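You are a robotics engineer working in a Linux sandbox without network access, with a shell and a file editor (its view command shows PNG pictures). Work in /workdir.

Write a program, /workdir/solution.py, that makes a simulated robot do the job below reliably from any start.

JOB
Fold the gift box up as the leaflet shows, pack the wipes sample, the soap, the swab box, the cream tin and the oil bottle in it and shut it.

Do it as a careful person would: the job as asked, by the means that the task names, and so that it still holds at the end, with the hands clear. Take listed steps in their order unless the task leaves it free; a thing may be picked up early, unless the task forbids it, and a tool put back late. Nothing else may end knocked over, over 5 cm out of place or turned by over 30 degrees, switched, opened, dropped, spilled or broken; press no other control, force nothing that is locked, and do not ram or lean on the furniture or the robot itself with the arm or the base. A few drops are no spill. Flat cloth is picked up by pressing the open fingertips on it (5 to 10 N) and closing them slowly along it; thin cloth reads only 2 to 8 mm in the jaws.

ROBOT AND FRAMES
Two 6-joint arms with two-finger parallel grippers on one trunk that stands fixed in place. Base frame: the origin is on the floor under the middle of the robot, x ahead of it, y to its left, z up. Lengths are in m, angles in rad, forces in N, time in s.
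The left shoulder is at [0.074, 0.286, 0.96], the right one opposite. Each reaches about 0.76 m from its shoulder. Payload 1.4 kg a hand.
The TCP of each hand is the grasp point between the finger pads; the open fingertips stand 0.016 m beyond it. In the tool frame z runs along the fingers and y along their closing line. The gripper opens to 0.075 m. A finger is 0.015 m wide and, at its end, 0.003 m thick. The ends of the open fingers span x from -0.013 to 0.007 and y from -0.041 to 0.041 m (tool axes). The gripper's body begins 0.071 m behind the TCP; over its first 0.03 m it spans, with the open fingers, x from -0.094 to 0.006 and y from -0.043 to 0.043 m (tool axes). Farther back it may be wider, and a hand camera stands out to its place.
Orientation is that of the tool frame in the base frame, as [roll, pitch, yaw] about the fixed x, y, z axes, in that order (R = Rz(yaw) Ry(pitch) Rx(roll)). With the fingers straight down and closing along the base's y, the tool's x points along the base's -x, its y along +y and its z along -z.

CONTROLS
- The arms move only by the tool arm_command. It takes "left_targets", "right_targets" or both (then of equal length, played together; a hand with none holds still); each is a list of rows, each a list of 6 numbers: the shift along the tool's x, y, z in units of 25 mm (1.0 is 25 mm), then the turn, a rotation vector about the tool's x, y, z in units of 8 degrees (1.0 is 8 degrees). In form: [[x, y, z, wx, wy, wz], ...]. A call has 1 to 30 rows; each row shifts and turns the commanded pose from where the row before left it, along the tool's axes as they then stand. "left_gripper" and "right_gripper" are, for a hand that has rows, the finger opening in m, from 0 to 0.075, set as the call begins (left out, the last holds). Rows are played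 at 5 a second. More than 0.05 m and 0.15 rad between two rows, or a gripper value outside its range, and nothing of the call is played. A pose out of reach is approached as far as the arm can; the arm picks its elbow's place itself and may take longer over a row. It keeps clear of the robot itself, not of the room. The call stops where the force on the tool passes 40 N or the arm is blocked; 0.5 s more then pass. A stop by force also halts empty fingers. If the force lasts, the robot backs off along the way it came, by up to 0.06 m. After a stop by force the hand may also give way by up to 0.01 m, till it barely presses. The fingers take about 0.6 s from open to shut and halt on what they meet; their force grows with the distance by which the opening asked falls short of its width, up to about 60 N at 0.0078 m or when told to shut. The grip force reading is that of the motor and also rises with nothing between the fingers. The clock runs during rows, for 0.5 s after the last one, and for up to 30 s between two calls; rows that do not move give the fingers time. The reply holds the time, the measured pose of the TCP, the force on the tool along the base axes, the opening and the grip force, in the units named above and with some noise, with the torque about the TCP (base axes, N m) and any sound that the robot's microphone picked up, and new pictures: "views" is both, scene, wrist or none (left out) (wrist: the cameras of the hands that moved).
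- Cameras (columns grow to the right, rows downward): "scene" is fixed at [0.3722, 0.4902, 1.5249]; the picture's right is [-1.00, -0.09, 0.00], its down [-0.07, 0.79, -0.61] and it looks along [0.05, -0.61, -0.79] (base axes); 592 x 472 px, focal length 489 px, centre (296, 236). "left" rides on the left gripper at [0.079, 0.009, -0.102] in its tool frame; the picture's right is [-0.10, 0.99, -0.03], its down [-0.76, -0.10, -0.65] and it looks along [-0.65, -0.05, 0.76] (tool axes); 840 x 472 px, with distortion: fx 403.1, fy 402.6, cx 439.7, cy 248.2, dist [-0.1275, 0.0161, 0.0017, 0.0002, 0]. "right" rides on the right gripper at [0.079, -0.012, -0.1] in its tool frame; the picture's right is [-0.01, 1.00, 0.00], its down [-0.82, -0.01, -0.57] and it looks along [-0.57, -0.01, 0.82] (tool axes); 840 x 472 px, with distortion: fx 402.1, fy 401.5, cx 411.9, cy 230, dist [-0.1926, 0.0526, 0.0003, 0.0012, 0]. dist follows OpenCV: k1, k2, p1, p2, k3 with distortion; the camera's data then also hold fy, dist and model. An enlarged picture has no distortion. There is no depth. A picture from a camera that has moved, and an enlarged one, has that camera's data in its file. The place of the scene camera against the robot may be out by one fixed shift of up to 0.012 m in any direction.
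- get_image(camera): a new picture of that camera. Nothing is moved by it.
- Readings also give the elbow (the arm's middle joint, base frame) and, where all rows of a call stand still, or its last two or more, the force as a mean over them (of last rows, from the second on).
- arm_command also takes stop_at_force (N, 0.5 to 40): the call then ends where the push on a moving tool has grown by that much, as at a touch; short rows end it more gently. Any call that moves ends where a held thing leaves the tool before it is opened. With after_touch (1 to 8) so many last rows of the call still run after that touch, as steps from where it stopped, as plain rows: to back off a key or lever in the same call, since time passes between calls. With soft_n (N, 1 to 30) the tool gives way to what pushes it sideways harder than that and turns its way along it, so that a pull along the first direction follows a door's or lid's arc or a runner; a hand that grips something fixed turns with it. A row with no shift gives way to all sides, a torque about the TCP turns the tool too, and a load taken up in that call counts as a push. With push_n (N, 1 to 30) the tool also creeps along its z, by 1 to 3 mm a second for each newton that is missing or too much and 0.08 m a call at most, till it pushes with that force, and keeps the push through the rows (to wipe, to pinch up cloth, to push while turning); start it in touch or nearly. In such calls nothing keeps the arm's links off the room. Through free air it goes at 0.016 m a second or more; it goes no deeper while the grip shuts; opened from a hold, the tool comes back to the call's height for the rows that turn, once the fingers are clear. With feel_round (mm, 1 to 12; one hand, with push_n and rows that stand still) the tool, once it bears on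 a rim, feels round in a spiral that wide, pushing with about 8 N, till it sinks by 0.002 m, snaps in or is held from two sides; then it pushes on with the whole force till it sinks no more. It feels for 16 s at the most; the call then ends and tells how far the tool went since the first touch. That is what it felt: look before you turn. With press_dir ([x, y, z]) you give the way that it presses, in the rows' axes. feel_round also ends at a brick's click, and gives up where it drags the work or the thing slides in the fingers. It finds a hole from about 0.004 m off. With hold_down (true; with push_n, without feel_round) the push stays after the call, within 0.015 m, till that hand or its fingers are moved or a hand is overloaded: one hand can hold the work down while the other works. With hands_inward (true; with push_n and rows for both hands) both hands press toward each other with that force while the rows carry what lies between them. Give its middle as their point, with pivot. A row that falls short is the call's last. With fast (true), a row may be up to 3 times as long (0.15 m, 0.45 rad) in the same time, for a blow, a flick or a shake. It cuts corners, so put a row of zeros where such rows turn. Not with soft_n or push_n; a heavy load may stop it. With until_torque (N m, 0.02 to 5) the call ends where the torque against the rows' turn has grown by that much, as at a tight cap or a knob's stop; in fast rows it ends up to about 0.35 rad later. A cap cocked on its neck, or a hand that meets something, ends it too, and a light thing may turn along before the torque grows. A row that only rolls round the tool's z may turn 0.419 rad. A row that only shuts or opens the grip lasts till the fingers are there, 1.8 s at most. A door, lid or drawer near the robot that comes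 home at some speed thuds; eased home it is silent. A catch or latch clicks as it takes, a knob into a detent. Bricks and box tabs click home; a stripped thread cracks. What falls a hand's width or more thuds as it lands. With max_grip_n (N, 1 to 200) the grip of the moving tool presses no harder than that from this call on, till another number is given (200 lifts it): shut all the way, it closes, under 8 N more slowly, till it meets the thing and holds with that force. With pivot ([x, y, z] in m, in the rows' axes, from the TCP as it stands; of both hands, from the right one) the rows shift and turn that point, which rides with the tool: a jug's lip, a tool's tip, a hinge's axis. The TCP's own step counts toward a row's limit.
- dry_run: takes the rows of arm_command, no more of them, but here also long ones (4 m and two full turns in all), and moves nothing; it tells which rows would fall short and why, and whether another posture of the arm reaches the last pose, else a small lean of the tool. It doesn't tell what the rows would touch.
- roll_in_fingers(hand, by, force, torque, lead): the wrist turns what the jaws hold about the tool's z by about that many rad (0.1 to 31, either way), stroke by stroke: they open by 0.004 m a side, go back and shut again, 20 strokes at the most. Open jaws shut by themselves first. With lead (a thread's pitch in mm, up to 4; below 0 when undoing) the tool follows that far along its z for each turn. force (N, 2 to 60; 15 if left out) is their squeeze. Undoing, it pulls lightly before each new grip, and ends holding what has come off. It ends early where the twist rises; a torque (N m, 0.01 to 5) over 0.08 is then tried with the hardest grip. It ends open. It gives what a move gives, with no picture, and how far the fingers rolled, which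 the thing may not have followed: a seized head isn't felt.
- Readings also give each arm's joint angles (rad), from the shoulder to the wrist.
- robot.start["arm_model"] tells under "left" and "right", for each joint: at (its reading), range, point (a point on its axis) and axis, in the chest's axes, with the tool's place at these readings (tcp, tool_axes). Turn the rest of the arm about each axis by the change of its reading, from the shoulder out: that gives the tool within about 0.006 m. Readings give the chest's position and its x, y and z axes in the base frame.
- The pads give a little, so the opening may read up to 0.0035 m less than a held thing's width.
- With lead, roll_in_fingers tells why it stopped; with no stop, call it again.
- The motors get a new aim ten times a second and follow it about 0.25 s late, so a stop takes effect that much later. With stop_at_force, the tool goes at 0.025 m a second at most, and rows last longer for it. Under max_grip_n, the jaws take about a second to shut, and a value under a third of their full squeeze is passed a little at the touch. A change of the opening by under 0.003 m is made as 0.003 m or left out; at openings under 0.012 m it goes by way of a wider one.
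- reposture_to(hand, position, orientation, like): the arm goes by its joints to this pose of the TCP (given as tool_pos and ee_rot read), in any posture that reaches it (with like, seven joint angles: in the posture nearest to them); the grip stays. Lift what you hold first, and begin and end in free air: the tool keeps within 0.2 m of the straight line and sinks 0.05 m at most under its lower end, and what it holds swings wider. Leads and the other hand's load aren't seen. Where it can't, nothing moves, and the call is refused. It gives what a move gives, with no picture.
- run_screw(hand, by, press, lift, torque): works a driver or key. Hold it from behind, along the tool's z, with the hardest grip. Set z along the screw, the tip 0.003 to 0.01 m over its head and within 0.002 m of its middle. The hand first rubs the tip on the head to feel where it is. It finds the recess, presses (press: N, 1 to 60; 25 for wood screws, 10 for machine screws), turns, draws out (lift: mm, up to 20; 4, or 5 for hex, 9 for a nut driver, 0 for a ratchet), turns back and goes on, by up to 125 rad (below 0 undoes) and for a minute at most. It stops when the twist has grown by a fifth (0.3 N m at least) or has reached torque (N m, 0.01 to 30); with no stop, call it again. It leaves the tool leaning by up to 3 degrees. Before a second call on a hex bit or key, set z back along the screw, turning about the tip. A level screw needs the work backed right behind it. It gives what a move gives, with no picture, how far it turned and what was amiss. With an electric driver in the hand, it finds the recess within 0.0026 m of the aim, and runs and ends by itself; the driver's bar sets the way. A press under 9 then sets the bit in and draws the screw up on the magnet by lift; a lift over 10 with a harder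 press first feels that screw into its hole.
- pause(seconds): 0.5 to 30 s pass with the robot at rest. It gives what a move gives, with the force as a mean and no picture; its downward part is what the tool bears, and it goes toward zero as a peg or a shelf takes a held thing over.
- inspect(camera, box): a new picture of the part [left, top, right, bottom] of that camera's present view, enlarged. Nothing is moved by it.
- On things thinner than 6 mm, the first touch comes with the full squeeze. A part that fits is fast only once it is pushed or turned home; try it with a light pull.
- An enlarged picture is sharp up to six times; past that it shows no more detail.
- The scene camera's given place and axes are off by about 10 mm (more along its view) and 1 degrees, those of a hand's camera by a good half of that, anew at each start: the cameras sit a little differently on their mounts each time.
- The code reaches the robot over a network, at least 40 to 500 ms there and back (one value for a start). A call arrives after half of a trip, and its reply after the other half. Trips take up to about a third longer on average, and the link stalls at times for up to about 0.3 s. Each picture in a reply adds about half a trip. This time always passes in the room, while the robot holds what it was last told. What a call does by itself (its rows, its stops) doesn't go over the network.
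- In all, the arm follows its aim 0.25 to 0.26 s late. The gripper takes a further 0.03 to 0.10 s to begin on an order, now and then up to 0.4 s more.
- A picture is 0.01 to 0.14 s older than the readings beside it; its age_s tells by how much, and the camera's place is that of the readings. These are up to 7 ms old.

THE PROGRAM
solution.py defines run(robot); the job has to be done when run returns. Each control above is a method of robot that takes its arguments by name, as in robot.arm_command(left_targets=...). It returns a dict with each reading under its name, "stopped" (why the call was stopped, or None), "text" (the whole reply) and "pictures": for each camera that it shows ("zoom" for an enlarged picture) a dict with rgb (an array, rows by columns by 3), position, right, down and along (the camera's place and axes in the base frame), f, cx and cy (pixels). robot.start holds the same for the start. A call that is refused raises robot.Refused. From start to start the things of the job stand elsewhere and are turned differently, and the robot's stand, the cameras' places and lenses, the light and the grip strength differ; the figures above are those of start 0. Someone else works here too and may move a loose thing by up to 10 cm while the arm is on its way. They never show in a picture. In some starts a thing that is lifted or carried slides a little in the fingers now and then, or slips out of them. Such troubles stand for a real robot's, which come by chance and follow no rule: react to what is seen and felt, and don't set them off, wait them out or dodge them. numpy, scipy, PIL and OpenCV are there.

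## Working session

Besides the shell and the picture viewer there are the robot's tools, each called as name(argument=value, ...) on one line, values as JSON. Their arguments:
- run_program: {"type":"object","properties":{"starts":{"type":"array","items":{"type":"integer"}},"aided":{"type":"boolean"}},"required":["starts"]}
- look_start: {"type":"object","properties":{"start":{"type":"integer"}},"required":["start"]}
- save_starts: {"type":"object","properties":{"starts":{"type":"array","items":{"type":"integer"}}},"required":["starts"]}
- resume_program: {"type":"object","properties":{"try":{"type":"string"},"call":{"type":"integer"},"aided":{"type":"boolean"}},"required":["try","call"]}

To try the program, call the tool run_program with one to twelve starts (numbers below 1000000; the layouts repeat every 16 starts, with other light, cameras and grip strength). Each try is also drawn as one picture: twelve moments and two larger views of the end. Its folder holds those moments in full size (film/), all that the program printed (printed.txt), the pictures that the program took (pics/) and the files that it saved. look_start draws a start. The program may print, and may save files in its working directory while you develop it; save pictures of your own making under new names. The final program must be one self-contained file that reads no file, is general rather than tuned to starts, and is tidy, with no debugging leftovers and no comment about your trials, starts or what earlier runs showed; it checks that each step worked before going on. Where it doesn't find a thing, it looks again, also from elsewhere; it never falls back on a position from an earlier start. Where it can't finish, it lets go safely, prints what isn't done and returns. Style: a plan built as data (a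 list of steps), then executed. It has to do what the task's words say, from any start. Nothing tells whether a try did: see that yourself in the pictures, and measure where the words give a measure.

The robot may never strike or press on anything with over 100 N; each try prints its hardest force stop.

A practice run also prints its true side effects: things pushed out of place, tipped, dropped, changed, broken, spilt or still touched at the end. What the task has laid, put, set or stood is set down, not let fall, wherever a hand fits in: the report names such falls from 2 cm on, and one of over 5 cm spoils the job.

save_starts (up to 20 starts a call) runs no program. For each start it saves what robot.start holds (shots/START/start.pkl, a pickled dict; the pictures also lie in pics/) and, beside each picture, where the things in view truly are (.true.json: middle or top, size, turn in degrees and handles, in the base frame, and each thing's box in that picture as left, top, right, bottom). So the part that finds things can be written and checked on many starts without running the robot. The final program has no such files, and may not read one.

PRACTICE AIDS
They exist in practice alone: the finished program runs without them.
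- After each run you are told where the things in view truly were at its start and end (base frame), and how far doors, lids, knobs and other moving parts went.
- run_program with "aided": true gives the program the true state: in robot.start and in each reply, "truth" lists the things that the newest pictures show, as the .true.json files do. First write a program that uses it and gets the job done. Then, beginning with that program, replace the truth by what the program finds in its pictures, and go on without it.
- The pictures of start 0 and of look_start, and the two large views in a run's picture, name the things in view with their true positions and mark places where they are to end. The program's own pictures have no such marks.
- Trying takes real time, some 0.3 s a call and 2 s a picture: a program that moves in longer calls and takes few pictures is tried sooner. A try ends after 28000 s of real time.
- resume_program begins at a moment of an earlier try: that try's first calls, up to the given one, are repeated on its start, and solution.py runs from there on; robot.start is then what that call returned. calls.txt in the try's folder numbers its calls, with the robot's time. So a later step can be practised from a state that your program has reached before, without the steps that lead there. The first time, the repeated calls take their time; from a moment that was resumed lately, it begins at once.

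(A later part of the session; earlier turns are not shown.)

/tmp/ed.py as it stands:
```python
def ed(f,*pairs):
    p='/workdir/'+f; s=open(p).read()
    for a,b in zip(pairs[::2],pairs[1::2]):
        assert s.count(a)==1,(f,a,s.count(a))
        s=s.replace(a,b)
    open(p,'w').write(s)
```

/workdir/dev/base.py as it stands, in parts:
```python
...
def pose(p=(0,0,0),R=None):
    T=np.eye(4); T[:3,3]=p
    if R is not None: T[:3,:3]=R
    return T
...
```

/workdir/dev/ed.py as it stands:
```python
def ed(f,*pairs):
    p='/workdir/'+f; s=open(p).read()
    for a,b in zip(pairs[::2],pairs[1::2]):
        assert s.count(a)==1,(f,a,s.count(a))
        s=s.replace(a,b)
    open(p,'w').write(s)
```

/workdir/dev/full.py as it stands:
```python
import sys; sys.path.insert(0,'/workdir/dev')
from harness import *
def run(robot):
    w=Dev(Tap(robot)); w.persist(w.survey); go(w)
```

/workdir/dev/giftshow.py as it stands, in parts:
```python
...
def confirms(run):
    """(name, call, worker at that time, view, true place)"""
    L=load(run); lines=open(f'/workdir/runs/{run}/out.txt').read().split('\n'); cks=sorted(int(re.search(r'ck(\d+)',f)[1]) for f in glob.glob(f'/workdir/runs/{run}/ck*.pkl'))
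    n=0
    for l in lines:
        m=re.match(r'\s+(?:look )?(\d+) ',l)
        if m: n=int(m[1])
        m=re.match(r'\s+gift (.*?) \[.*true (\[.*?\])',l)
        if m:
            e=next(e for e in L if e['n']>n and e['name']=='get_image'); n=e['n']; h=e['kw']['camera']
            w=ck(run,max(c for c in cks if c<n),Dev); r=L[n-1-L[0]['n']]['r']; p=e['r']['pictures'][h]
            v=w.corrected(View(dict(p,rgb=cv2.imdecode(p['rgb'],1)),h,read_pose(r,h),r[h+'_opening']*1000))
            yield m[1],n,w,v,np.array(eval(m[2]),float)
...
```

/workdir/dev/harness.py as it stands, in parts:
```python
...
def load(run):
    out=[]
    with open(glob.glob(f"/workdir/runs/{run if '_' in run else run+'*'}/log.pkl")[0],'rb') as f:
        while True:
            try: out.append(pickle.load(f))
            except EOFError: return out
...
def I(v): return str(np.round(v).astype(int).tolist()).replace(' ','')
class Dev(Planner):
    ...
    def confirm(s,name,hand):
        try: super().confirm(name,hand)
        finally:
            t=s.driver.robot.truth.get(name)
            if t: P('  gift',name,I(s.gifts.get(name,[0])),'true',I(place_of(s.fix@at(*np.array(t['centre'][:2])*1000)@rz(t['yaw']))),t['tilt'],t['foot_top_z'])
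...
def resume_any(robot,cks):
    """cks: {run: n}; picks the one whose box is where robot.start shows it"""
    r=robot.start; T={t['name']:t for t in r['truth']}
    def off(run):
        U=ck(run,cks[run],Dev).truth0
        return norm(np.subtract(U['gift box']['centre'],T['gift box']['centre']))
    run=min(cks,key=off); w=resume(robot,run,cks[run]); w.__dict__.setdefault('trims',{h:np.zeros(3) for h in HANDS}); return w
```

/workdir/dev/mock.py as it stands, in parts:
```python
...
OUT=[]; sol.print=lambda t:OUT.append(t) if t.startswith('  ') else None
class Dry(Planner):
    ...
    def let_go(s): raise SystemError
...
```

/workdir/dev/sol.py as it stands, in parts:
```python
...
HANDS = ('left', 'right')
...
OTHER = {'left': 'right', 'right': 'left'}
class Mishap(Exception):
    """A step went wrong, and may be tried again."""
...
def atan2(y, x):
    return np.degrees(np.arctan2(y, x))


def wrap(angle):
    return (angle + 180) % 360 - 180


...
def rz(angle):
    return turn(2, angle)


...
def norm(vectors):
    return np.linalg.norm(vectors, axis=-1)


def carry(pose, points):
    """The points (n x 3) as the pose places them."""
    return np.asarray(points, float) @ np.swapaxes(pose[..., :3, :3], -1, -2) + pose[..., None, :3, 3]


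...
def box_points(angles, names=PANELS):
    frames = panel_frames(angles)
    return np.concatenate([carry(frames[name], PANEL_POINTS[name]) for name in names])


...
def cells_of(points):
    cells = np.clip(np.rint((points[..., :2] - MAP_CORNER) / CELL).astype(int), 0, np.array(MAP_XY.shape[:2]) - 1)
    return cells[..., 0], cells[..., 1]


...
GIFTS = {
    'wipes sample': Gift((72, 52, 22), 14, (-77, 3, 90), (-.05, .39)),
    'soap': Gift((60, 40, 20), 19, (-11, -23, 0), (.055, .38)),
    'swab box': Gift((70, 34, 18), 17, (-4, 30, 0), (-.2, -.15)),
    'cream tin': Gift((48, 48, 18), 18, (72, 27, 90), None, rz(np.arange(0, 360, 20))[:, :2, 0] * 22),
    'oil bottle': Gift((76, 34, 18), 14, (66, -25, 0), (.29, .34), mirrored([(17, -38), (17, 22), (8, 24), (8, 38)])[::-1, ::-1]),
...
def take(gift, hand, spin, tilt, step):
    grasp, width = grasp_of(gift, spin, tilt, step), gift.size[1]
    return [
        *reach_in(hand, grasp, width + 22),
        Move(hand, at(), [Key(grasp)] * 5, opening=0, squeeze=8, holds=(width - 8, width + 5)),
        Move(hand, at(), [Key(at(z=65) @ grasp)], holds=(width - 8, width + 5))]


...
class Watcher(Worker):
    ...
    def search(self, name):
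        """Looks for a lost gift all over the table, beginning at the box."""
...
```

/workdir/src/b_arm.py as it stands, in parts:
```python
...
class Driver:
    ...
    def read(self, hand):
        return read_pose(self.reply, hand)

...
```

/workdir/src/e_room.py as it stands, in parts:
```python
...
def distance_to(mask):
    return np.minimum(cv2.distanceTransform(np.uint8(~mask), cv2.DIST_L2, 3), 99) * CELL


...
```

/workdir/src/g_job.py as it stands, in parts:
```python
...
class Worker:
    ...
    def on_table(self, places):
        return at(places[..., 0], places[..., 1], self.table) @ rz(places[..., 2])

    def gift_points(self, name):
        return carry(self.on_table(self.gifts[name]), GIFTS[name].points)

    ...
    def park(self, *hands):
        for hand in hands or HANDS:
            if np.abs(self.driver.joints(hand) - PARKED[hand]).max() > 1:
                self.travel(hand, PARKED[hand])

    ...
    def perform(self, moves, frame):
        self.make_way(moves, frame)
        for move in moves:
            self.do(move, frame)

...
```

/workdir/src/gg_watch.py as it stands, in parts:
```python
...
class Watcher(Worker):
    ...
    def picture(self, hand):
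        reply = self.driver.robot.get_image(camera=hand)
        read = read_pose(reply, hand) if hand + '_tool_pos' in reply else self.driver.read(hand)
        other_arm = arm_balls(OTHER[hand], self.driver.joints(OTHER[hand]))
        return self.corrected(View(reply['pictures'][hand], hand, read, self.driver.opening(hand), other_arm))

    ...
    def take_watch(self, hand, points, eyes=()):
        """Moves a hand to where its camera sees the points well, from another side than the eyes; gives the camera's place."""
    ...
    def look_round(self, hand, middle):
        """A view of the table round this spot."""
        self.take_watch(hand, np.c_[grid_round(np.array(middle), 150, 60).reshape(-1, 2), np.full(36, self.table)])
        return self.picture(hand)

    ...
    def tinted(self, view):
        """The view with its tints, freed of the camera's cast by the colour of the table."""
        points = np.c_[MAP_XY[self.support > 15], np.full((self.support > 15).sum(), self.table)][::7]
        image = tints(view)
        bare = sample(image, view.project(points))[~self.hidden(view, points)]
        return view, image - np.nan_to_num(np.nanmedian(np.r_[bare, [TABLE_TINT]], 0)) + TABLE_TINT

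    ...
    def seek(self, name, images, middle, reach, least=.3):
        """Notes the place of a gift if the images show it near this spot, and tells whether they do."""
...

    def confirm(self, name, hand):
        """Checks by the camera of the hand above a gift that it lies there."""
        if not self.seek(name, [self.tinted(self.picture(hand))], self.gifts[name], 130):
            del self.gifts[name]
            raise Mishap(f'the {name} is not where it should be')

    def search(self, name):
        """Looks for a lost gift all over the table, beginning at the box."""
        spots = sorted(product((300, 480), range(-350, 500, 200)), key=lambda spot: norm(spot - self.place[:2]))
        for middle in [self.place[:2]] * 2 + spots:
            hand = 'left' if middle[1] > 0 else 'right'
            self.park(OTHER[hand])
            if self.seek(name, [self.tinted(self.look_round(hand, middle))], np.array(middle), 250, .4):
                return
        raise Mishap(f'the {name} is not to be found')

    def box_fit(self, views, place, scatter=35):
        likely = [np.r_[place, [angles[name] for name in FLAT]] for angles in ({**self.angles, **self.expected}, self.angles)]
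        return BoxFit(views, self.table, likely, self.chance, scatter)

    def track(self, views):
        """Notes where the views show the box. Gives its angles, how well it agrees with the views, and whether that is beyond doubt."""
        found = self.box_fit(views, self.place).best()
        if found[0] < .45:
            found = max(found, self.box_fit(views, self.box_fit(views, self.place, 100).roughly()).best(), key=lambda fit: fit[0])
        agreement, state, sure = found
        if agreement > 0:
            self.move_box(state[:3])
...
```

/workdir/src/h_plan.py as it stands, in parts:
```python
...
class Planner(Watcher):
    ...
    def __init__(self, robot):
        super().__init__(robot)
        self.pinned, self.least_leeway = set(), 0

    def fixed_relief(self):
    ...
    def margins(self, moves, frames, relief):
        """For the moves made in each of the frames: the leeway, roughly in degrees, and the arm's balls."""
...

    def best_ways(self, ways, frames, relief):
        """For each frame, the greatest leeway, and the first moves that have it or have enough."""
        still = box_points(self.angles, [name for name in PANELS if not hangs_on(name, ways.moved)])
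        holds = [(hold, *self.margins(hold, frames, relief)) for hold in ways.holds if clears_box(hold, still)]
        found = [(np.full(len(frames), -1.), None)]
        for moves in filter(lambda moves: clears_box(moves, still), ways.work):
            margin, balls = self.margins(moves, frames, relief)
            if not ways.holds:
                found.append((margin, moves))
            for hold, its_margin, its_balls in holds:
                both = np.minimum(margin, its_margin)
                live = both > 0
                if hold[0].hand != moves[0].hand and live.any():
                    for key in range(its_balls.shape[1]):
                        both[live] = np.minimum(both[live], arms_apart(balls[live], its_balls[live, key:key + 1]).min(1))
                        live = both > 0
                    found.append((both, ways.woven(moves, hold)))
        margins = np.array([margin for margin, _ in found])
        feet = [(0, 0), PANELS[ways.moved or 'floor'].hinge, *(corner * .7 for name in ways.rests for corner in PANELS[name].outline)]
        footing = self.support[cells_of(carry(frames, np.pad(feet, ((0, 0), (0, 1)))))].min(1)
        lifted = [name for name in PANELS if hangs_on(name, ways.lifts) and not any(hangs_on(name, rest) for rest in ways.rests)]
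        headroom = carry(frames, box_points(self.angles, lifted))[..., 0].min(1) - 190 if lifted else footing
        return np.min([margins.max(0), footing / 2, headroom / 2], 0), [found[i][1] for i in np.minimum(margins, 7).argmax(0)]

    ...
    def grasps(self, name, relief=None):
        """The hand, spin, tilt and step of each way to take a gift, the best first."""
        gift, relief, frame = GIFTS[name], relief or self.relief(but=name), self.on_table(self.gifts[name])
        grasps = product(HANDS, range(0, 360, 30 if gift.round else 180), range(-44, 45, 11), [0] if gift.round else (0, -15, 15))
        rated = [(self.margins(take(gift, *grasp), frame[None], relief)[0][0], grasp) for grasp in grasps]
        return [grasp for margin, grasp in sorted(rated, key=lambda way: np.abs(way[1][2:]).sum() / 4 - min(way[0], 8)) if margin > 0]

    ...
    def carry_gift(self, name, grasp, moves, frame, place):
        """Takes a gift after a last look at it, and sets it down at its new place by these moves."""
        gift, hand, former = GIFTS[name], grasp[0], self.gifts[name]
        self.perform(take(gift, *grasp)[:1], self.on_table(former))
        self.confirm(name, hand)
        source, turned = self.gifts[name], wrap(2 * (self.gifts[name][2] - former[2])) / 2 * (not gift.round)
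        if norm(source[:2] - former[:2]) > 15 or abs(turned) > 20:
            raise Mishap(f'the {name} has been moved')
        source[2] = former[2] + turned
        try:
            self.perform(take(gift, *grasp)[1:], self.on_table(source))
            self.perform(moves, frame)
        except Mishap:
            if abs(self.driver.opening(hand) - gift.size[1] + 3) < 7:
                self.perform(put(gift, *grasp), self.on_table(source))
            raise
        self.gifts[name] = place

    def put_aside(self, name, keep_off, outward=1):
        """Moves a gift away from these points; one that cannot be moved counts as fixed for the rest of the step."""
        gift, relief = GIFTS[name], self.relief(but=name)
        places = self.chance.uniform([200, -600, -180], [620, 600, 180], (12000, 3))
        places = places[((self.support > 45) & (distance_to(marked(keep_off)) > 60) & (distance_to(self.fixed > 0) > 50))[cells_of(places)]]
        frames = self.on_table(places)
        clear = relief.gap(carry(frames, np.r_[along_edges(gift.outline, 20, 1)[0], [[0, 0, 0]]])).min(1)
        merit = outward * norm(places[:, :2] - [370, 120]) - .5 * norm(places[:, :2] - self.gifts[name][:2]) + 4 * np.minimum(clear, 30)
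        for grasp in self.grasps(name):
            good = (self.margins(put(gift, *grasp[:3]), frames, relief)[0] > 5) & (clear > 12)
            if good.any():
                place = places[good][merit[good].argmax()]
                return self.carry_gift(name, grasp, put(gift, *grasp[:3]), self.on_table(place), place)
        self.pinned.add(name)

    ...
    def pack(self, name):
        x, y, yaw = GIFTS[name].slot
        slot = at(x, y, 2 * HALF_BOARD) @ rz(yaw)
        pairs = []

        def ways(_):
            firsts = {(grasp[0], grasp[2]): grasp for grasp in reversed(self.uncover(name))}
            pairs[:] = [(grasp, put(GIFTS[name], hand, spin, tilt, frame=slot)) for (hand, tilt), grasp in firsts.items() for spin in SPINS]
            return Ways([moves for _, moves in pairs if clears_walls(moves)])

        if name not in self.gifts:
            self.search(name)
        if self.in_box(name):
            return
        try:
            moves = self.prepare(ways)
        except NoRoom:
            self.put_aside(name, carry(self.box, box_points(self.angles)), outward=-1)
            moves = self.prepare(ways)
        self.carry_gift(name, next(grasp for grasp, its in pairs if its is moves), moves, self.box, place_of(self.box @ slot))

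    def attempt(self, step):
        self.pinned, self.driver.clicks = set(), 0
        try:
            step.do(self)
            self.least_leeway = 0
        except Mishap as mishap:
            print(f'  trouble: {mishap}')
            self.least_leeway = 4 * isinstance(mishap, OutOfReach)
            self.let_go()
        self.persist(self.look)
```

View /tmp/a.png

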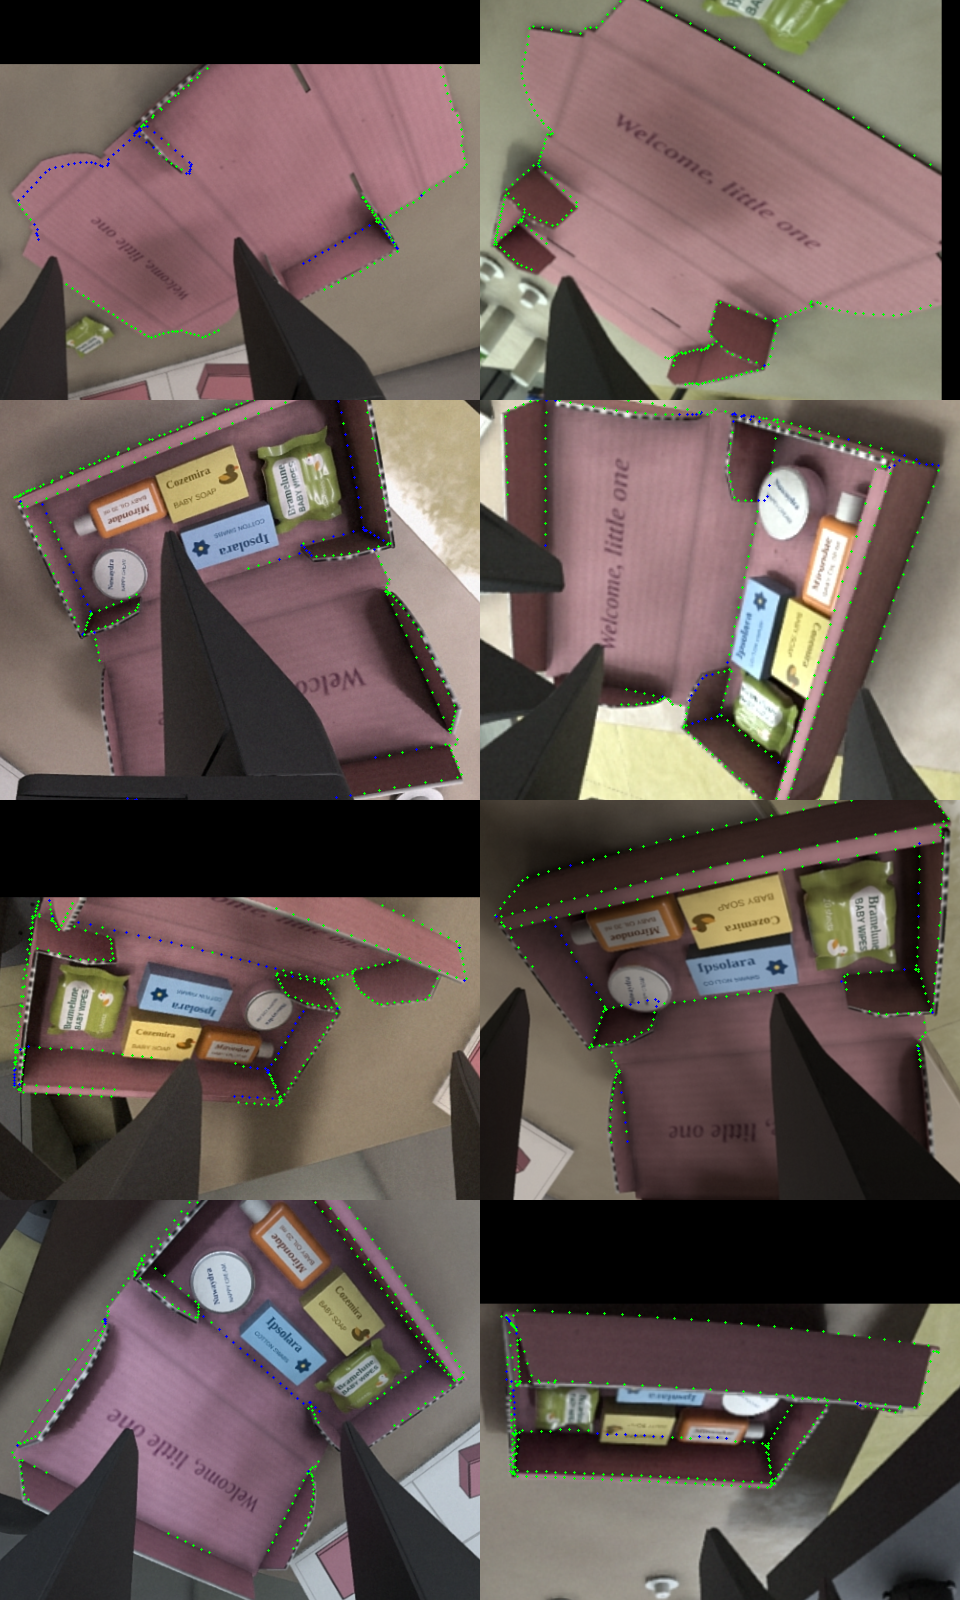

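```bash
cd /workdir && rm /tmp/a.png && sed -i "s/r\[h+'_opening'\]\*1000))/r[h+'_opening']*1000,arm_balls(OTHER[h],joints_for(OTHER[h],read_pose(r,OTHER[h])))))/" dev/giftshow.py && python dev/giftshow.py 075_start22:wipes:0 075_start22:wipes:1 075_start29:wipes:0 075_start29:cream:0 075_start29:oil:1 075_start22:cream:1
```

```text
075_start22:wipes:0 556 [572,-18,-66] [578,-36,-69] [573,-19,-68] [520,157,821]
075_start22:wipes:1 592 [573,-19,-68] [580,-34,-66] [573,-19,-68] [509,147,819]
075_start29:wipes:0 517 [398,-116,-111] [475,-141,-108] [488,-115,-113] [423,17,889]
075_start29:cream:0 588 [313,-154,0] [308,-180,0] [316,-171,130] [381,-40,887]
075_start29:oil:1 646 [553,-9,-36] [554,-10,-36] [552,-1,-36] [429,89,861]
075_start22:cream:1 671 [312,-217,-6] [388,-190,0] [396,-183,104] [201,-217,905]
```

View /tmp/a.png

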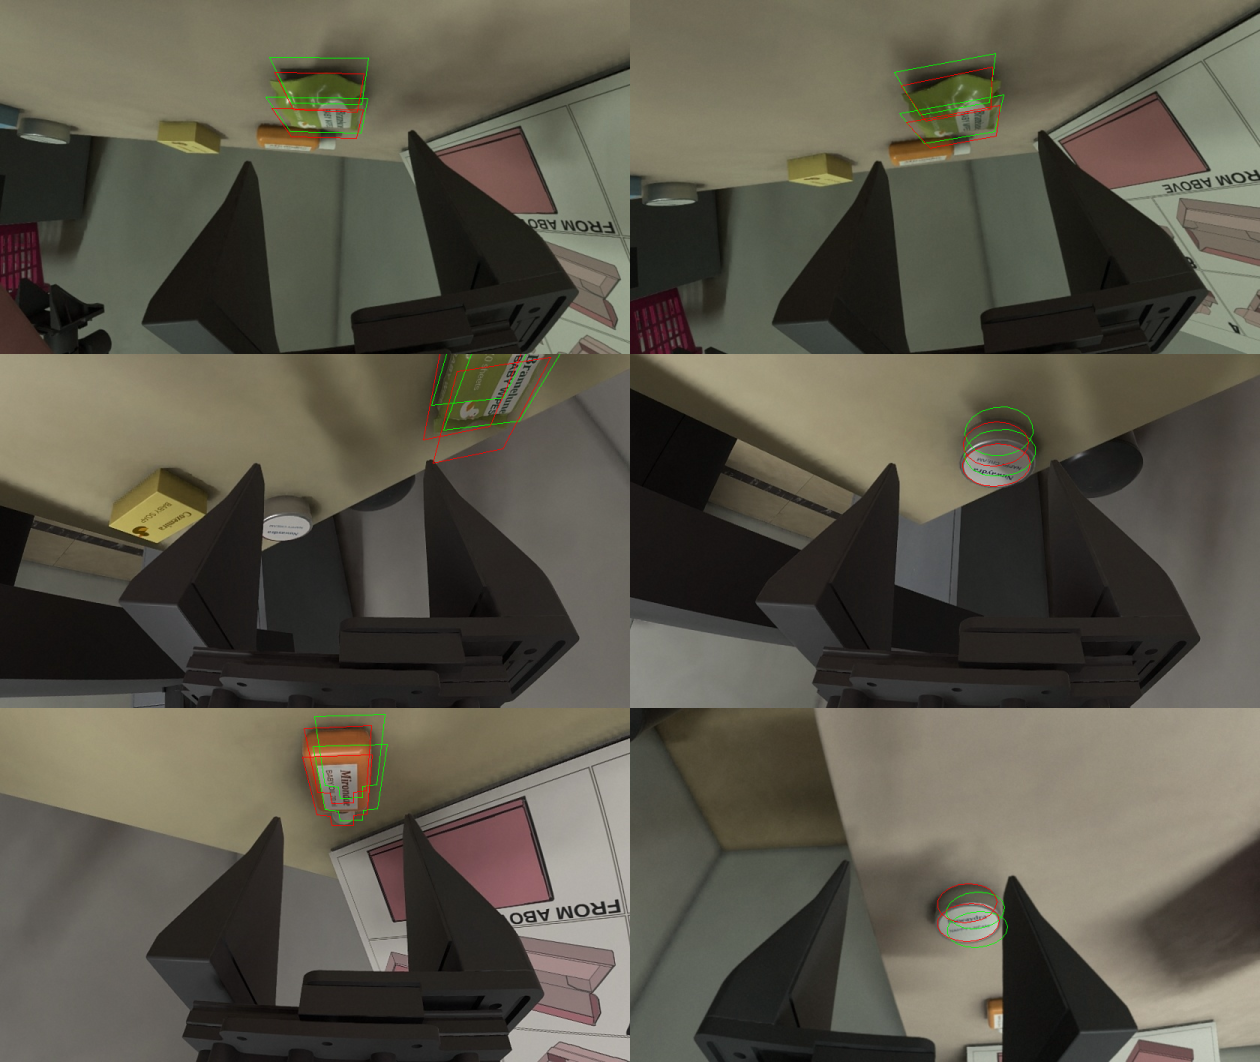

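```bash
cd /workdir && cat > dev/moved.py <<'E'
"""moved RUN [regex]: calls at which other things moved"""
import sys; sys.path.insert(0,'/workdir/dev')
from harness import *
for run in sys.argv[2:]:
    last={}; L=load(run)
    for e in L:
        for t in e['r'].get('truth') or []:
            if re.search(sys.argv[1],t['name']) and 'centre' in t:
                c=np.array(t['centre'])*1000
                if t['name'] in last and norm(c-last[t['name']][1])>4: print(run,t['name'],last[t['name']][0],e['n'],I(last[t['name']][1]),I(c))
                last[t['name']]=e['n'],c
    print(run,[k for k in last if 'gift box' not in k])
E
python dev/moved.py '^(?!gift box)' 075_start28 | head -30; grep "^[SMT]" runs/075_start28/out.txt | cut -c1-90 | head -60; python dev/showmap.py 075_start28 074_start0 071_start1
```

```text
075_start28 tub nozzle 1 1 [233,561,759] [361,538,759]
075_start28 wipes roll 1 1 [299,630,787] [377,708,787]
075_start28 tub nozzle 1 2 [361,538,759] [233,561,759]
075_start28 wipes roll 1 2 [377,708,787] [299,630,787]
075_start28 tub nozzle 2 2 [233,561,759] [361,538,759]
075_start28 wipes roll 2 2 [299,630,787] [377,708,787]
075_start28 tub nozzle 2 3 [361,538,759] [233,561,759]
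075_start28 wipes roll 2 3 [377,708,787] [299,630,787]
075_start28 tub nozzle 3 3 [233,561,759] [361,538,759]
075_start28 wipes roll 3 3 [299,630,787] [377,708,787]
075_start28 tub nozzle 14 14 [361,538,759] [233,561,759]
075_start28 wipes roll 3 14 [377,708,787] [299,630,787]
075_start28 tub nozzle 14 15 [233,561,759] [361,538,759]
075_start28 tub nozzle 15 15 [361,538,759] [233,561,759]
075_start28 tub nozzle 16 16 [233,561,759] [361,538,759]
075_start28 wipes roll 16 16 [299,630,787] [377,708,787]
075_start28 wipes roll 16 16 [377,708,787] [449,718,787]
075_start28 tub nozzle 16 16 [361,538,759] [490,632,759]
075_start28 wipes roll 16 17 [449,718,787] [299,630,787]
075_start28 tub nozzle 16 17 [490,632,759] [233,561,759]
075_start28 tub nozzle 17 17 [233,561,759] [361,538,759]
075_start28 wipes roll 17 17 [299,630,787] [377,708,787]
075_start28 wipes roll 17 17 [377,708,787] [449,718,787]
075_start28 tub nozzle 17 17 [361,538,759] [490,632,759]
075_start28 wipes roll 17 18 [449,718,787] [299,630,787]
075_start28 tub nozzle 17 18 [490,632,759] [233,561,759]
075_start28 wipes roll 18 18 [299,630,787] [377,708,787]
075_start28 tub nozzle 18 18 [233,561,759] [361,538,759]
075_start28 wipes roll 18 18 [377,708,787] [449,718,787]
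075_start28 tub nozzle 18 18 [361,538,759] [490,632,759]
S survey [407,305,-72] 745.6 20 5
S 59-69 rs bend [403,305,-72] rbe=13
T   trouble: a move ended early (stopped in row 4 (left hand): the held thing left the too
S 69-82 rs lever [401,273,-67]  FAILED
M slide left [401,273,-67] -> [381,293,-67] 7s
M aside oil bottle [353,39,111] [217,479,-178]
S 82-111 rs bend [387,281,-66] rbe=19
S 111-124 rs lever [388,280,-66] rs=26
S 124-141 rs stand [393,284,-67] rs=64
S 141-151 ls bend [383,277,-67] lbe=13
T   trouble: a move ended early (stopped in row 4 (left hand): the held thing left the too
S 151-164 ls lever [382,283,-67]  FAILED
S 164-177 ls lever [378,280,-67] ls=26
S 177-189 ls stand [383,279,-67] ls=66
S 189-201 left side's crease press [385,274,-66] ls=80
S 201-213 right side's crease press [380,279,-67] rs=79 rbe=9
M slide left [380,279,-67] -> [340,239,-37] 14s
S 213-238 rbe turn [344,241,-37] rbe=95
S 238-252 rfe turn [356,244,-43] rfe=92
M slide left [356,244,-43] -> [356,244,-33] 20s
S 252-275 lbe turn [354,241,-34] lbe=93
M slide left [354,241,-34] -> [434,261,-14] 10s
S 275-300 lfe turn [428,277,-9] lfe=94
S 300-313 fw start [426,278,-8] fw=23
S 313-325 fw push [425,278,-7] fw=46
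S 325-338 fw bend [421,290,-7] fw=38 wt=54
M slide left [421,290,-7] -> [361,150,13] 13s
T   trouble: the fingers do not hold what they should
S 338-379 fw tuck [382,148,18] fw=58 wt=10 iw=86 lfe=89 FAILED
M slide left [382,148,18] -> [382,148,8] 8s
T   trouble: the fingers do not hold what they should
S 379-398 fw bend [381,149,18]  FAILED
M slide left [381,149,18] -> [381,149,8] 8s
T   trouble: the fingers do not hold what they should
S 398-410 fw bend [383,149,18]  FAILED
M slide left [383,149,18] -> [383,149,8] 8s
T   trouble: the fingers do not hold what they should
S 410-421 fw bend [382,151,18]  FAILED
M slide left [382,151,18] -> [382,151,8] 8s
M slide left [382,150,18] -> [382,150,8] 9s
T   trouble: the fingers do not hold what they should
S 421-442 fw bend [382,152,18]  FAILED
M slide left [382,152,18] -> [382,152,8] 12s
T   trouble: the fingers do not hold what they should
S 442-452 fw bend [384,151,18]  FAILED
M slide left [384,151,18] -> [384,151,8] 9s
M slide left [382,151,18] -> [382,151,8] 10s
M slide left [381,150,18] -> [381,150,8] 9s
M slide left [381,154,19] -> [381,154,9] 8s
T   trouble: the fingers do not hold what they should
S 452-494 fw bend [381,151,18]  FAILED
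T   trouble: the fingers do not hold what they should
S 494-505 fw bend [382,150,19]  FAILED
M slide left [382,150,19] -> [382,150,9] 8s
T   trouble: the fingers do not hold what they should
S 505-517 fw bend [382,150,18]  FAILED
T lost the step does not work
S end ['front wall'] clock 1632.7 real 1759 cpu 293 MB 318
075_start28 5 9.51872181892395
074_start0 5 9.411311626434326
071_start1 5 9.449187517166138
```

View /workdir/runs/075_start28/film.png

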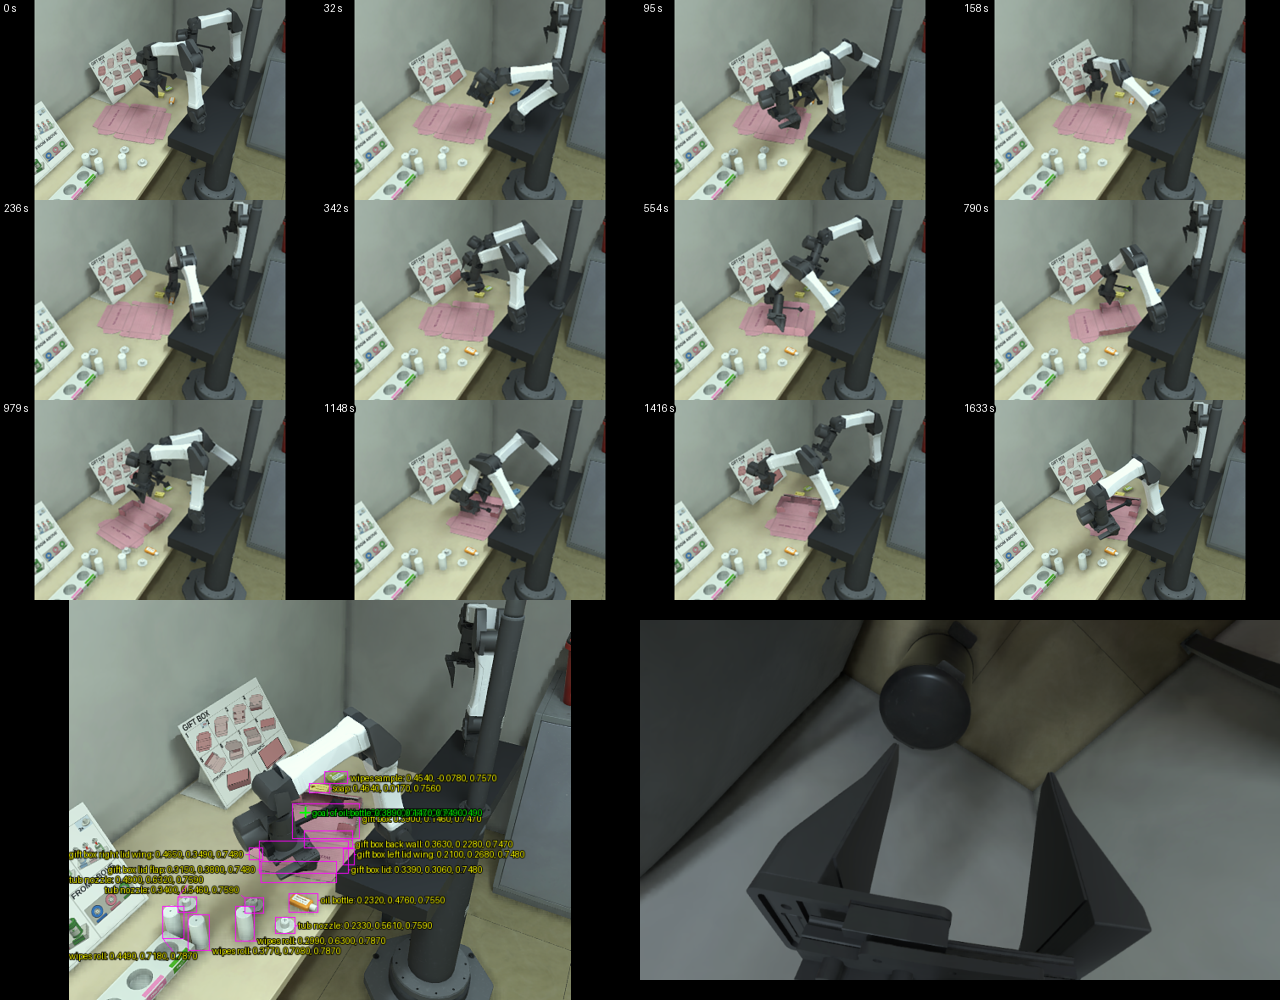

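View /tmp/map.png

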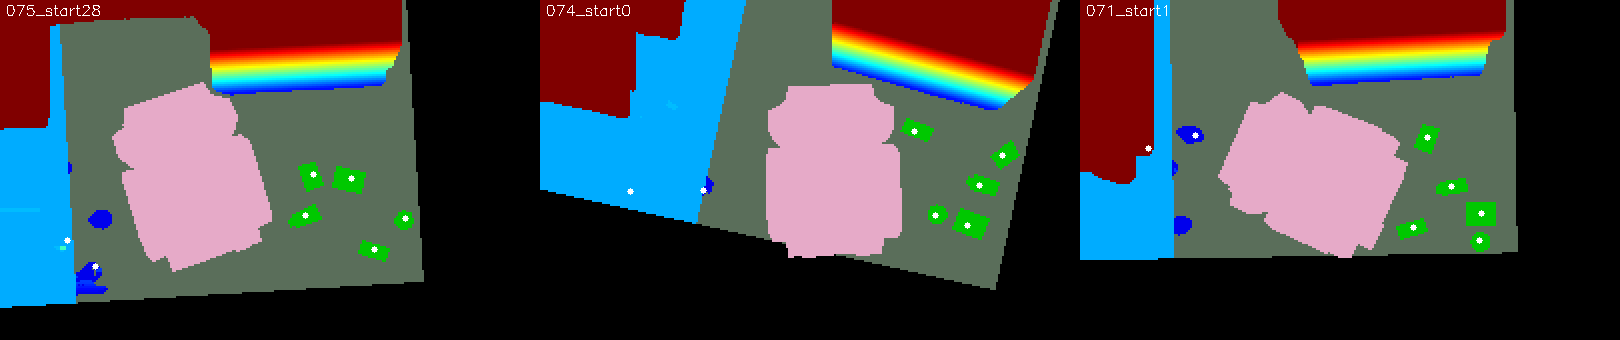

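```bash
cd /workdir && cat > dev/moved.py <<'E'
"""moved REGEX RUN..: calls at which things moved"""
import sys; sys.path.insert(0,'/workdir/dev')
from harness import *
for run in sys.argv[2:]:
    last=[]
    for e in load(run):
        for t in e['r'].get('truth') or []:
            if re.search(sys.argv[1],t['name']) and 'centre' in t:
                c=np.array(t['centre'])*1000; o=min([o for o in last if o[0]==t['name'] and (norm(o[2]-c)<70 or t['name'] in GIFTS)],key=lambda o:norm(o[2]-c),default=None)
                if o is None: last.append([t['name'],e['n'],c,t['yaw']]); continue
                if norm(c-o[2])>3: print(run,t['name'],o[1],e['n'],I(o[2]),o[3],I(c),t['yaw'])
                o[1:]=e['n'],c,t['yaw']
E
python dev/moved.py 'nozzle|wipes roll' 075_start28 074_start0 071_start1 | head -30; dev/step 075_start28 'rs lever' 12 1; dev/step 075_start28 'ls lever' 12 1
```

```text
075_start28 tub nozzle 287 310 [361,538,759] -65.0 [346,540,761] -94.0
075_start28 tub nozzle 310 335 [346,540,761] -94.0 [342,545,760] -97.0
074_start0 tub nozzle 436 530 [424,392,749] -145.0 [422,445,749] -168.0
074_start0 tub nozzle 536 568 [422,445,749] -168.0 [423,461,749] 175.0
074_start0 tub nozzle 575 672 [423,461,749] 175.0 [421,484,749] 177.0
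071_start1 tub nozzle 199 220 [337,541,750] -127.0 [333,541,754] -122.0
071_start1 tub nozzle 222 223 [333,541,754] -122.0 [351,534,750] 142.0
075_start28
 way left [145,87,5] z [0,-2,10] y [0,-10,-2] q [-14,56,-20,40,7,-29]
 hover [ 2.9 -0.2 -0.2]
 72 1 l d[3,-1,4] 1deg F[0,-1,0] o56.0 g0
 73 2 l d[4,-2,2] 1deg F[0,0,0] o38.5 g21 [416,299,747,-73,0]
 74 3 l d[19,-3,-22] 57deg F[0,1,-1] o10.6 g0 rbe=10 [413,279,747,-69,0]
T trouble: a move ended early (stopped in row 4 (left hand): the held thing left the tool; the commanded pose is now the measured one)
 look 82 2 0.90 err [-1,1,0]
S 69-82 rs lever [401,273,-67] FAILED
075_start28
 way left [-145,87,5] z [0,-2,10] y [0,-10,-2] q [22,35,20,20,1,1]
 hover [2. 3.1 0.1]
 154 1 l d[-1,-1,3] 0deg F[0,0,0] o55.6 g0
 155 2 l d[-1,-1,2] 0deg F[0,0,0] o38.5 g21
 156 3 l d[-20,-1,-19] 59deg F[0,1,1] o26.7 g0 lbe=11 [393,279,747,-67,0]
T trouble: a move ended early (stopped in row 4 (left hand): the held thing left the tool; the commanded pose is now the measured one)
 look 164 2 0.84 err [0,1,0]
S 151-164 ls lever [382,283,-67] FAILED
```

```bash
cd /workdir && sed -n '/^class Relief/,/^def [a-z_]*(.*$/p' src/e_room.py; sed -n '/^def map_room/,$p' src/e_room.py; cat dev/mock.py
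```

```text
class Relief:
    """Tells how far points are from the things that stand on the table."""

    def __init__(self, table, heights):
        beside = np.array([distance_to(heights > z) for z in range(0, 400, 10)]) ** 2
        squares = np.minimum(beside, 80 ** 2)
        for layers in range(1, 9):
            np.minimum(squares[layers:], beside[:-layers] + (10 * layers - 10) ** 2, out=squares[layers:])
        self.table, self.gaps = table, np.sqrt(squares)

    def gap(self, points):
        layer = np.clip((points[..., 2] - self.table) // 10, 0, len(self.gaps) - 1).astype(int)
        return self.gaps[(layer, *cells_of(points))]


def in_sight(view, hand_poses, points):
def map_room(views, table, blank, bodies):
    """How far each cell lies within the table, and how tall things other than the bodies stand on it."""
    votes = np.array([table_votes(view, table, grown(blank, 45) > grown(blank, 15), bodies) for view in views])
    looks, covered = (votes != BLIND).sum(0), grown(blank, 10) > 0
    bare = grown(shrunk((votes == BARE).sum(0) > .4 * looks, 5), 5) > 0
    in_shade = ((votes == DARK).sum(0) > .3 * looks) & (MAP_XY[..., 0] < 280)
    edges = sum(edges_of(from_above(view, view.log_colours(1.5), table), .05) * shrunk(vote != BLIND, 10)
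                for view, vote in zip(views, votes)) * ~covered / (looks + 1)
    top, yaw = table_top(edges, np.select([covered | (looks == 0), bare, in_shade], [0, 1, -.4], -1.5), MAP_XY[covered].mean(0))
    support, leftward = distance_to(~top) - distance_to(top), MAP_XY @ rz(yaw)[:2, 1]
    for points in bodies:
        in_shade |= distance_to(marked(points)) < 42
    things = grown(shrunk((support > 20) & ~bare & ~covered & ~in_shade & (looks > 0), 5), 5) > 0
    heights = things * np.minimum(support + 10, TALLEST)
    for height in (200, 140, 100, 60, 35):
        seen_through = empty_map()
        for view, vote in zip(views, votes):
            if view.pose[2, 3] > table + height + 30:
                ground = cast_down(view, np.dstack([MAP_XY, empty_map() + table + height]), table)
                seen_through += (bare & (vote == BARE))[cells_of(ground)]
        heights[(heights > height) & (seen_through > 0)] = height
    count, labels, stats, _ = cv2.connectedComponentsWithStats(np.uint8(things))
    for label in range(1, count):
        if stats[label, cv2.CC_STAT_AREA] * CELL ** 2 > 12000 and MAP_XY[labels == label, 0].mean() > 480:
            large = np.maximum.accumulate(labels == label, 0)
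            leaflet = large & (leftward < leftward[top].min() + 540)
            heights[large] = TALLEST
            if leaflet.sum() * CELL ** 2 > 30000:
                heights[leaflet] = leaning_board(leaflet)
    heights = np.maximum(heights, 95 * (top & (leftward > leftward[covered].max() + 105)))
    heights[(looks == 0) & (MAP_XY[..., 0] > 260) & top & ~covered] = 170
    return support, heights


def card_level(view):
    """An image that is above 0 on the pink card and below it on most else; NaN on the camera's own fingers."""
    pink = np.where(unmasked(view), view.pinkness(), np.nan) if view.hand else view.pinkness()
    levels = np.arange(-.3, .65, .02)
    counts = np.convolve(np.histogram(pink[::3, ::3], levels)[0], np.hanning(9), 'same')
    return pink - np.float32(levels[(counts[:-19] * (counts[19:] + 300)).argmax()] + .21)


def find_blank(views, table):
    """Rough x, y and yaw of the flat blank, and how well it matches. Dark things may stand in front of it."""
    votes = []
    for view in views:
        card, light = (from_above(view, image, table) for image in (card_level(view), view.brightness()))
        lit = light > np.nanpercentile(np.append(light, 0), 80) - .55
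        votes.append(np.nan_to_num(np.clip(card / .1, -1, 1)) * (lit | (card > .1)))
    votes = np.sum(votes, 0) / np.maximum(np.abs(votes).sum(0), 1)
    return best_match(2 * votes, 0 * votes, MAP_XY, BLANK, range(-180, 180, 3), 20)
"""planning only: python mock.py RUN[@call] ..."""
import sys; sys.path.insert(0,'/workdir/dev')
from harness import *
import harness
OUT=[]; sol.print=lambda t:OUT.append(t) if t.startswith('  ') else None
class Dry(Planner):
    def do(s,m,frame):
        for p in (m,m.together):
            if p: s.driver.commanded[p.hand]=s.rows_of(p,frame)[-1]
    def travel(s,hand,goal,*a,**k): s.driver.commanded[hand]=hand_pose(hand,goal)
    def look(s):
        if len(s.expected)==2 and all('ear' in k for k in s.expected):
            h=min(HANDS,key=lambda h:s.driver.commanded[h][2,3]); y=(inv(s.box)@s.driver.commanded[h])[1,3]; s.expected={k:17 for k in s.expected if ('back' in k)==(y>0)}
        s.angles.update(s.expected); s.expected={}; s.park(); s.move_box(s.place+s.chance.normal(0,[5,5,2]))
    def confirm(s,*a): pass
    def confirm_box(s,*a): pass
    def let_go(s): raise SystemError
    def slide_for(s,*a):
        try: m,way=super().slide_for(*a)
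        except Mishap as e:
            L=e.__traceback__.tb_next.tb_frame.f_locals; pl=L['places'].reshape(-1,3); fr=L['free'].ravel(); o=L['order']; idx=np.nonzero(fr)[0][::3]; good=idx[in_batches(a[0],L['frames'][idx])>1.5]
            rg=lambda p:f'{len(p)}'+(I(p.min(0))+I(p.max(0)) if len(p) else '')
            OUT.append(f" at{I(s.place)} free {fr.sum()} start grips {L['usable'].reshape(len(L['usable']),-1)[:,0]*1} reach {rg(pl[o])} good {rg(pl[good])}"); raise
        OUT.append('>'+I(place_of(way[-1]))); return m,way
    def put_aside(s,name,k,**kw): a=s.gifts[name]; super().put_aside(name,k,**kw); OUT.append(' '+name[:3]+(f'PIN{len(s.grasps(name))}'+I(a) if name in s.pinned else I(s.gifts[name][:2])))
    def uncover(s,name):
        try: return super().uncover(name)
        except Mishap: OUT.append(f' gift{I(s.gifts[name])} box{I(s.place)} {len(s.grasps(name,s.fixed_relief()))} pin{s.pinned}'); raise
    def attempt(s,step): OUT.append('|'+SH.get(step.part,step.part[:5])); super().attempt(step)
def fresh(r,cls):
    w=ck(*r.split('@'),cls=cls)
    if not hasattr(w,'gifts'):
        w.expected={}; w.pinned=set()
        for v in w.views+list(w.lenses.values()): v.opening=75; v.cast=np.zeros(3,np.float32); v.other_arm=arm_balls(OTHER[v.hand],PARKED[OTHER[v.hand]])
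    f=f'/tmp/map_{r}.pkl'
    if os.path.exists(f) and os.path.getmtime(f)>os.path.getmtime('/workdir/src/e_room.py'): w.support,w.fixed,w.gifts=pickle.load(open(f,'rb'))
    elif '@' not in r: w.map_table(); pickle.dump((w.support,w.fixed,w.gifts),open(f,'wb'))
    w.least_leeway=0
    return w
if __name__=='__main__':
  for r in sys.argv[1:]:
    w=fresh(r,Dry); w.park(); OUT[:]=[r,I(w.place)]; t=time.time()
    try: OUT.append(str(execute(w,plan_of(w))))
    except SystemError: pass
    print(''.join(OUT),f'{time.time()-t:.0f}s',__import__('resource').getrusage(0).ru_maxrss//1000,flush=True)
```

```bash
cd /workdir && python - <<'E'
import sys; sys.path.insert(0,'/workdir/dev')
from ed import ed
ed('src/h_plan.py',
"        self.pinned, self.least_leeway = set(), 0\n","        self.pinned, self.least_leeway, self.cramped = set(), 0, False\n",
'''    def best_ways(self''','''    def berth(self, frames):
        """The leeway that the box has in these frames against drifting into small things that are not part of the job."""
        to_things = distance_to((self.fixed > 0) & (distance_to(self.fixed > 160) > 70))
        return to_things[cells_of(carry(frames, box_points(self.angles)[::2]))].min(1) / 3 - (-5 if self.cramped else 12)

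    def best_ways(self''',
"        return np.min([margins.max(0), footing / 2, headroom / 2], 0), [found","        leeway = np.min([margins.max(0), footing / 2, headroom / 2, self.berth(frames)], 0)\n        return leeway, [found",
'''            self.least_leeway = 0
''','''            self.least_leeway, self.cramped = 0, False
''',
"            self.least_leeway = 4 * isinstance(mishap, OutOfReach)\n","            self.least_leeway = 4 * isinstance(mishap, OutOfReach)\n            self.cramped |= isinstance(mishap, NoRoom)\n",
'''        gift, hand, former = GIFTS[name], grasp[0], self.gifts[name]
        self.perform(take(gift, *grasp)[:1], self.on_table(former))
        self.confirm(name, hand)
        source, turned = self.gifts[name], wrap(2 * (self.gifts[name][2] - former[2])) / 2 * (not gift.round)
        if norm(source[:2] - former[:2]) > 15 or abs(turned) > 20:
            raise Mishap(f'the {name} has been moved')
        source[2] = former[2] + turned
        try:
            self.perform(take(gift, *grasp)[1:], self.on_table(source))
''','''        gift, hand = GIFTS[name], grasp[0]
        self.perform(take(gift, *grasp)[:1], self.on_table(self.gifts[name]))
        self.confirm(name, hand)
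        source = self.gifts[name]
        try:
            self.perform(take(gift, *grasp)[1:], self.on_table(source))
''',
"            self.search(name)\n","            self.search(name, self.place)\n")
s=open('/workdir/src/gg_watch.py').read()
i=s.index('    def confirm(self'); j=s.index('    def box_fit')
s=s[:i]+'''    def confirm(self, name, hand):
        """Checks by the camera of the hand above a gift that it lies there; a shallow view tells little of its distance."""
        former, view = self.gifts[name], self.picture(hand)
        seen = self.seek(name, [self.tinted(view)], former, 60, .17)
        x, y, z = np.r_[former[:2], self.table] - view.pose[:3, 3]
        sight, doubt = rz(atan2(y, x))[:3, :3], np.hypot([2 - 4 * np.hypot(x, y) / z, 2, 3], 5)
        shift = (self.gifts[name] - former) @ sight
        shift[2] = 0 if GIFTS[name].round else wrap(2 * shift[2]) / 2
        if not seen or norm(shift / doubt) > 3.5:
            self.search(name, self.gifts.pop(name))
            raise Mishap(f'the {name} is not where it was')
        self.gifts[name] = former + sight @ (shift * (5 / doubt) ** 2)

    def search(self, name, first):
        """Looks for a lost gift all over the table, beginning at this place."""
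        spots = sorted(product((300, 480), range(-350, 500, 200)), key=lambda spot: norm(spot - first[:2]))
        for middle in [first[:2], first[:2], self.place[:2], *spots]:
            hand = 'left' if middle[1] > 0 else 'right'
            self.park(OTHER[hand])
            images = [self.tinted(self.look_round(hand, middle))]
            if self.seek(name, images, np.array(middle), 250, .4):
                self.take_watch(hand, self.gift_points(name))
                self.seek(name, images + [self.tinted(self.picture(hand))], self.gifts[name], 60)
                return
        raise Mishap(f'the {name} is not to be found')

'''+s[j:]
open('/workdir/src/gg_watch.py','w').write(s)
ed('dev/harness.py',"w.__dict__.setdefault('trims'","w.cramped=False; w.__dict__.setdefault('trims'")
ed('dev/mock.py',"    w.least_leeway=0\n","    w.least_leeway=0; w.cramped=False; w.trims={h:np.zeros(3) for h in HANDS}\n","    def let_go(s): raise SystemError\n","    def let_go(s): pass\n","except SystemError: pass","except Lost: OUT.append('LOST')")
E
dev/build; grep -n -A6 "^def distance_to" src/e_room.py; time python dev/mock.py 075_start28; cp dev/full.py solution.py
```

```text
38:def distance_to(mask):
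39-    return np.minimum(cv2.distanceTransform(np.uint8(~mask), cv2.DIST_L2, 3), 99) * CELL
40-
41-
42-class Relief:
43-    """Tells how far points are from the things that stand on the table."""
44-
075_start28[407,305,-72]|rs|rs|rs|ls|ls|ls|left |right|rbe>[298,220,-58]|rfe oil[471,529]|lbe>[349,176,-47]|lfe>[336,294,-108]|fw>[382,297,-110]|fw>[408,231,-44]|fw|fw>[328,167,11]|bw>[347,168,10]|flap|lw>[377,175,-19]|lw|rw>[313,155,-62] soa[538,450]|rw|bw>[343,266,-149] wip[540,-179]|wipes>[343,88,-70]|soap|swab |cream|oil b|lid>[337,78,-7]None 110s 420
real	2m0.662s
user	2m5.078s
sys	0m1.000s
```

```bash
cd /workdir && python - <<'E'
import sys; sys.path.insert(0,'/workdir/dev')
from ed import ed
ed('src/h_plan.py',
'''        """The leeway that the box has in these frames against drifting into small things that are not part of the job."""
        to_things = distance_to((self.fixed > 0) & (distance_to(self.fixed > 160) > 70))
        return to_things[cells_of(carry(frames, box_points(self.angles)[::2]))].min(1) / 3 - (-5 if self.cramped else 12)
''','''        """How far the points, in each of the frames, stay from the small things that are no part of the job."""
        return distance_to((self.fixed > 0) & (distance_to(self.fixed > 160) > 70))[cells_of(carry(frames, points))].min(1)
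''',"def berth(self, frames):","def berth(self, frames, points):",
"        leeway = np.min([margins.max(0), footing / 2, headroom / 2, self.berth(frames)], 0)\n        return leeway, [found",
"        berth = self.berth(frames, box_points(self.angles)[::2]) + (15 if self.cramped else -36)\n        leeway = np.min([margins.max(0), footing / 2, headroom / 2, berth / 3], 0)\n        return leeway, [found",
"        for grasp in self.grasps(name):\n            good","        merit += 3 * np.minimum(self.berth(frames, gift.points), 80)\n        for grasp in self.grasps(name):\n            good")
E
dev/build
```

```text
(no output)
```

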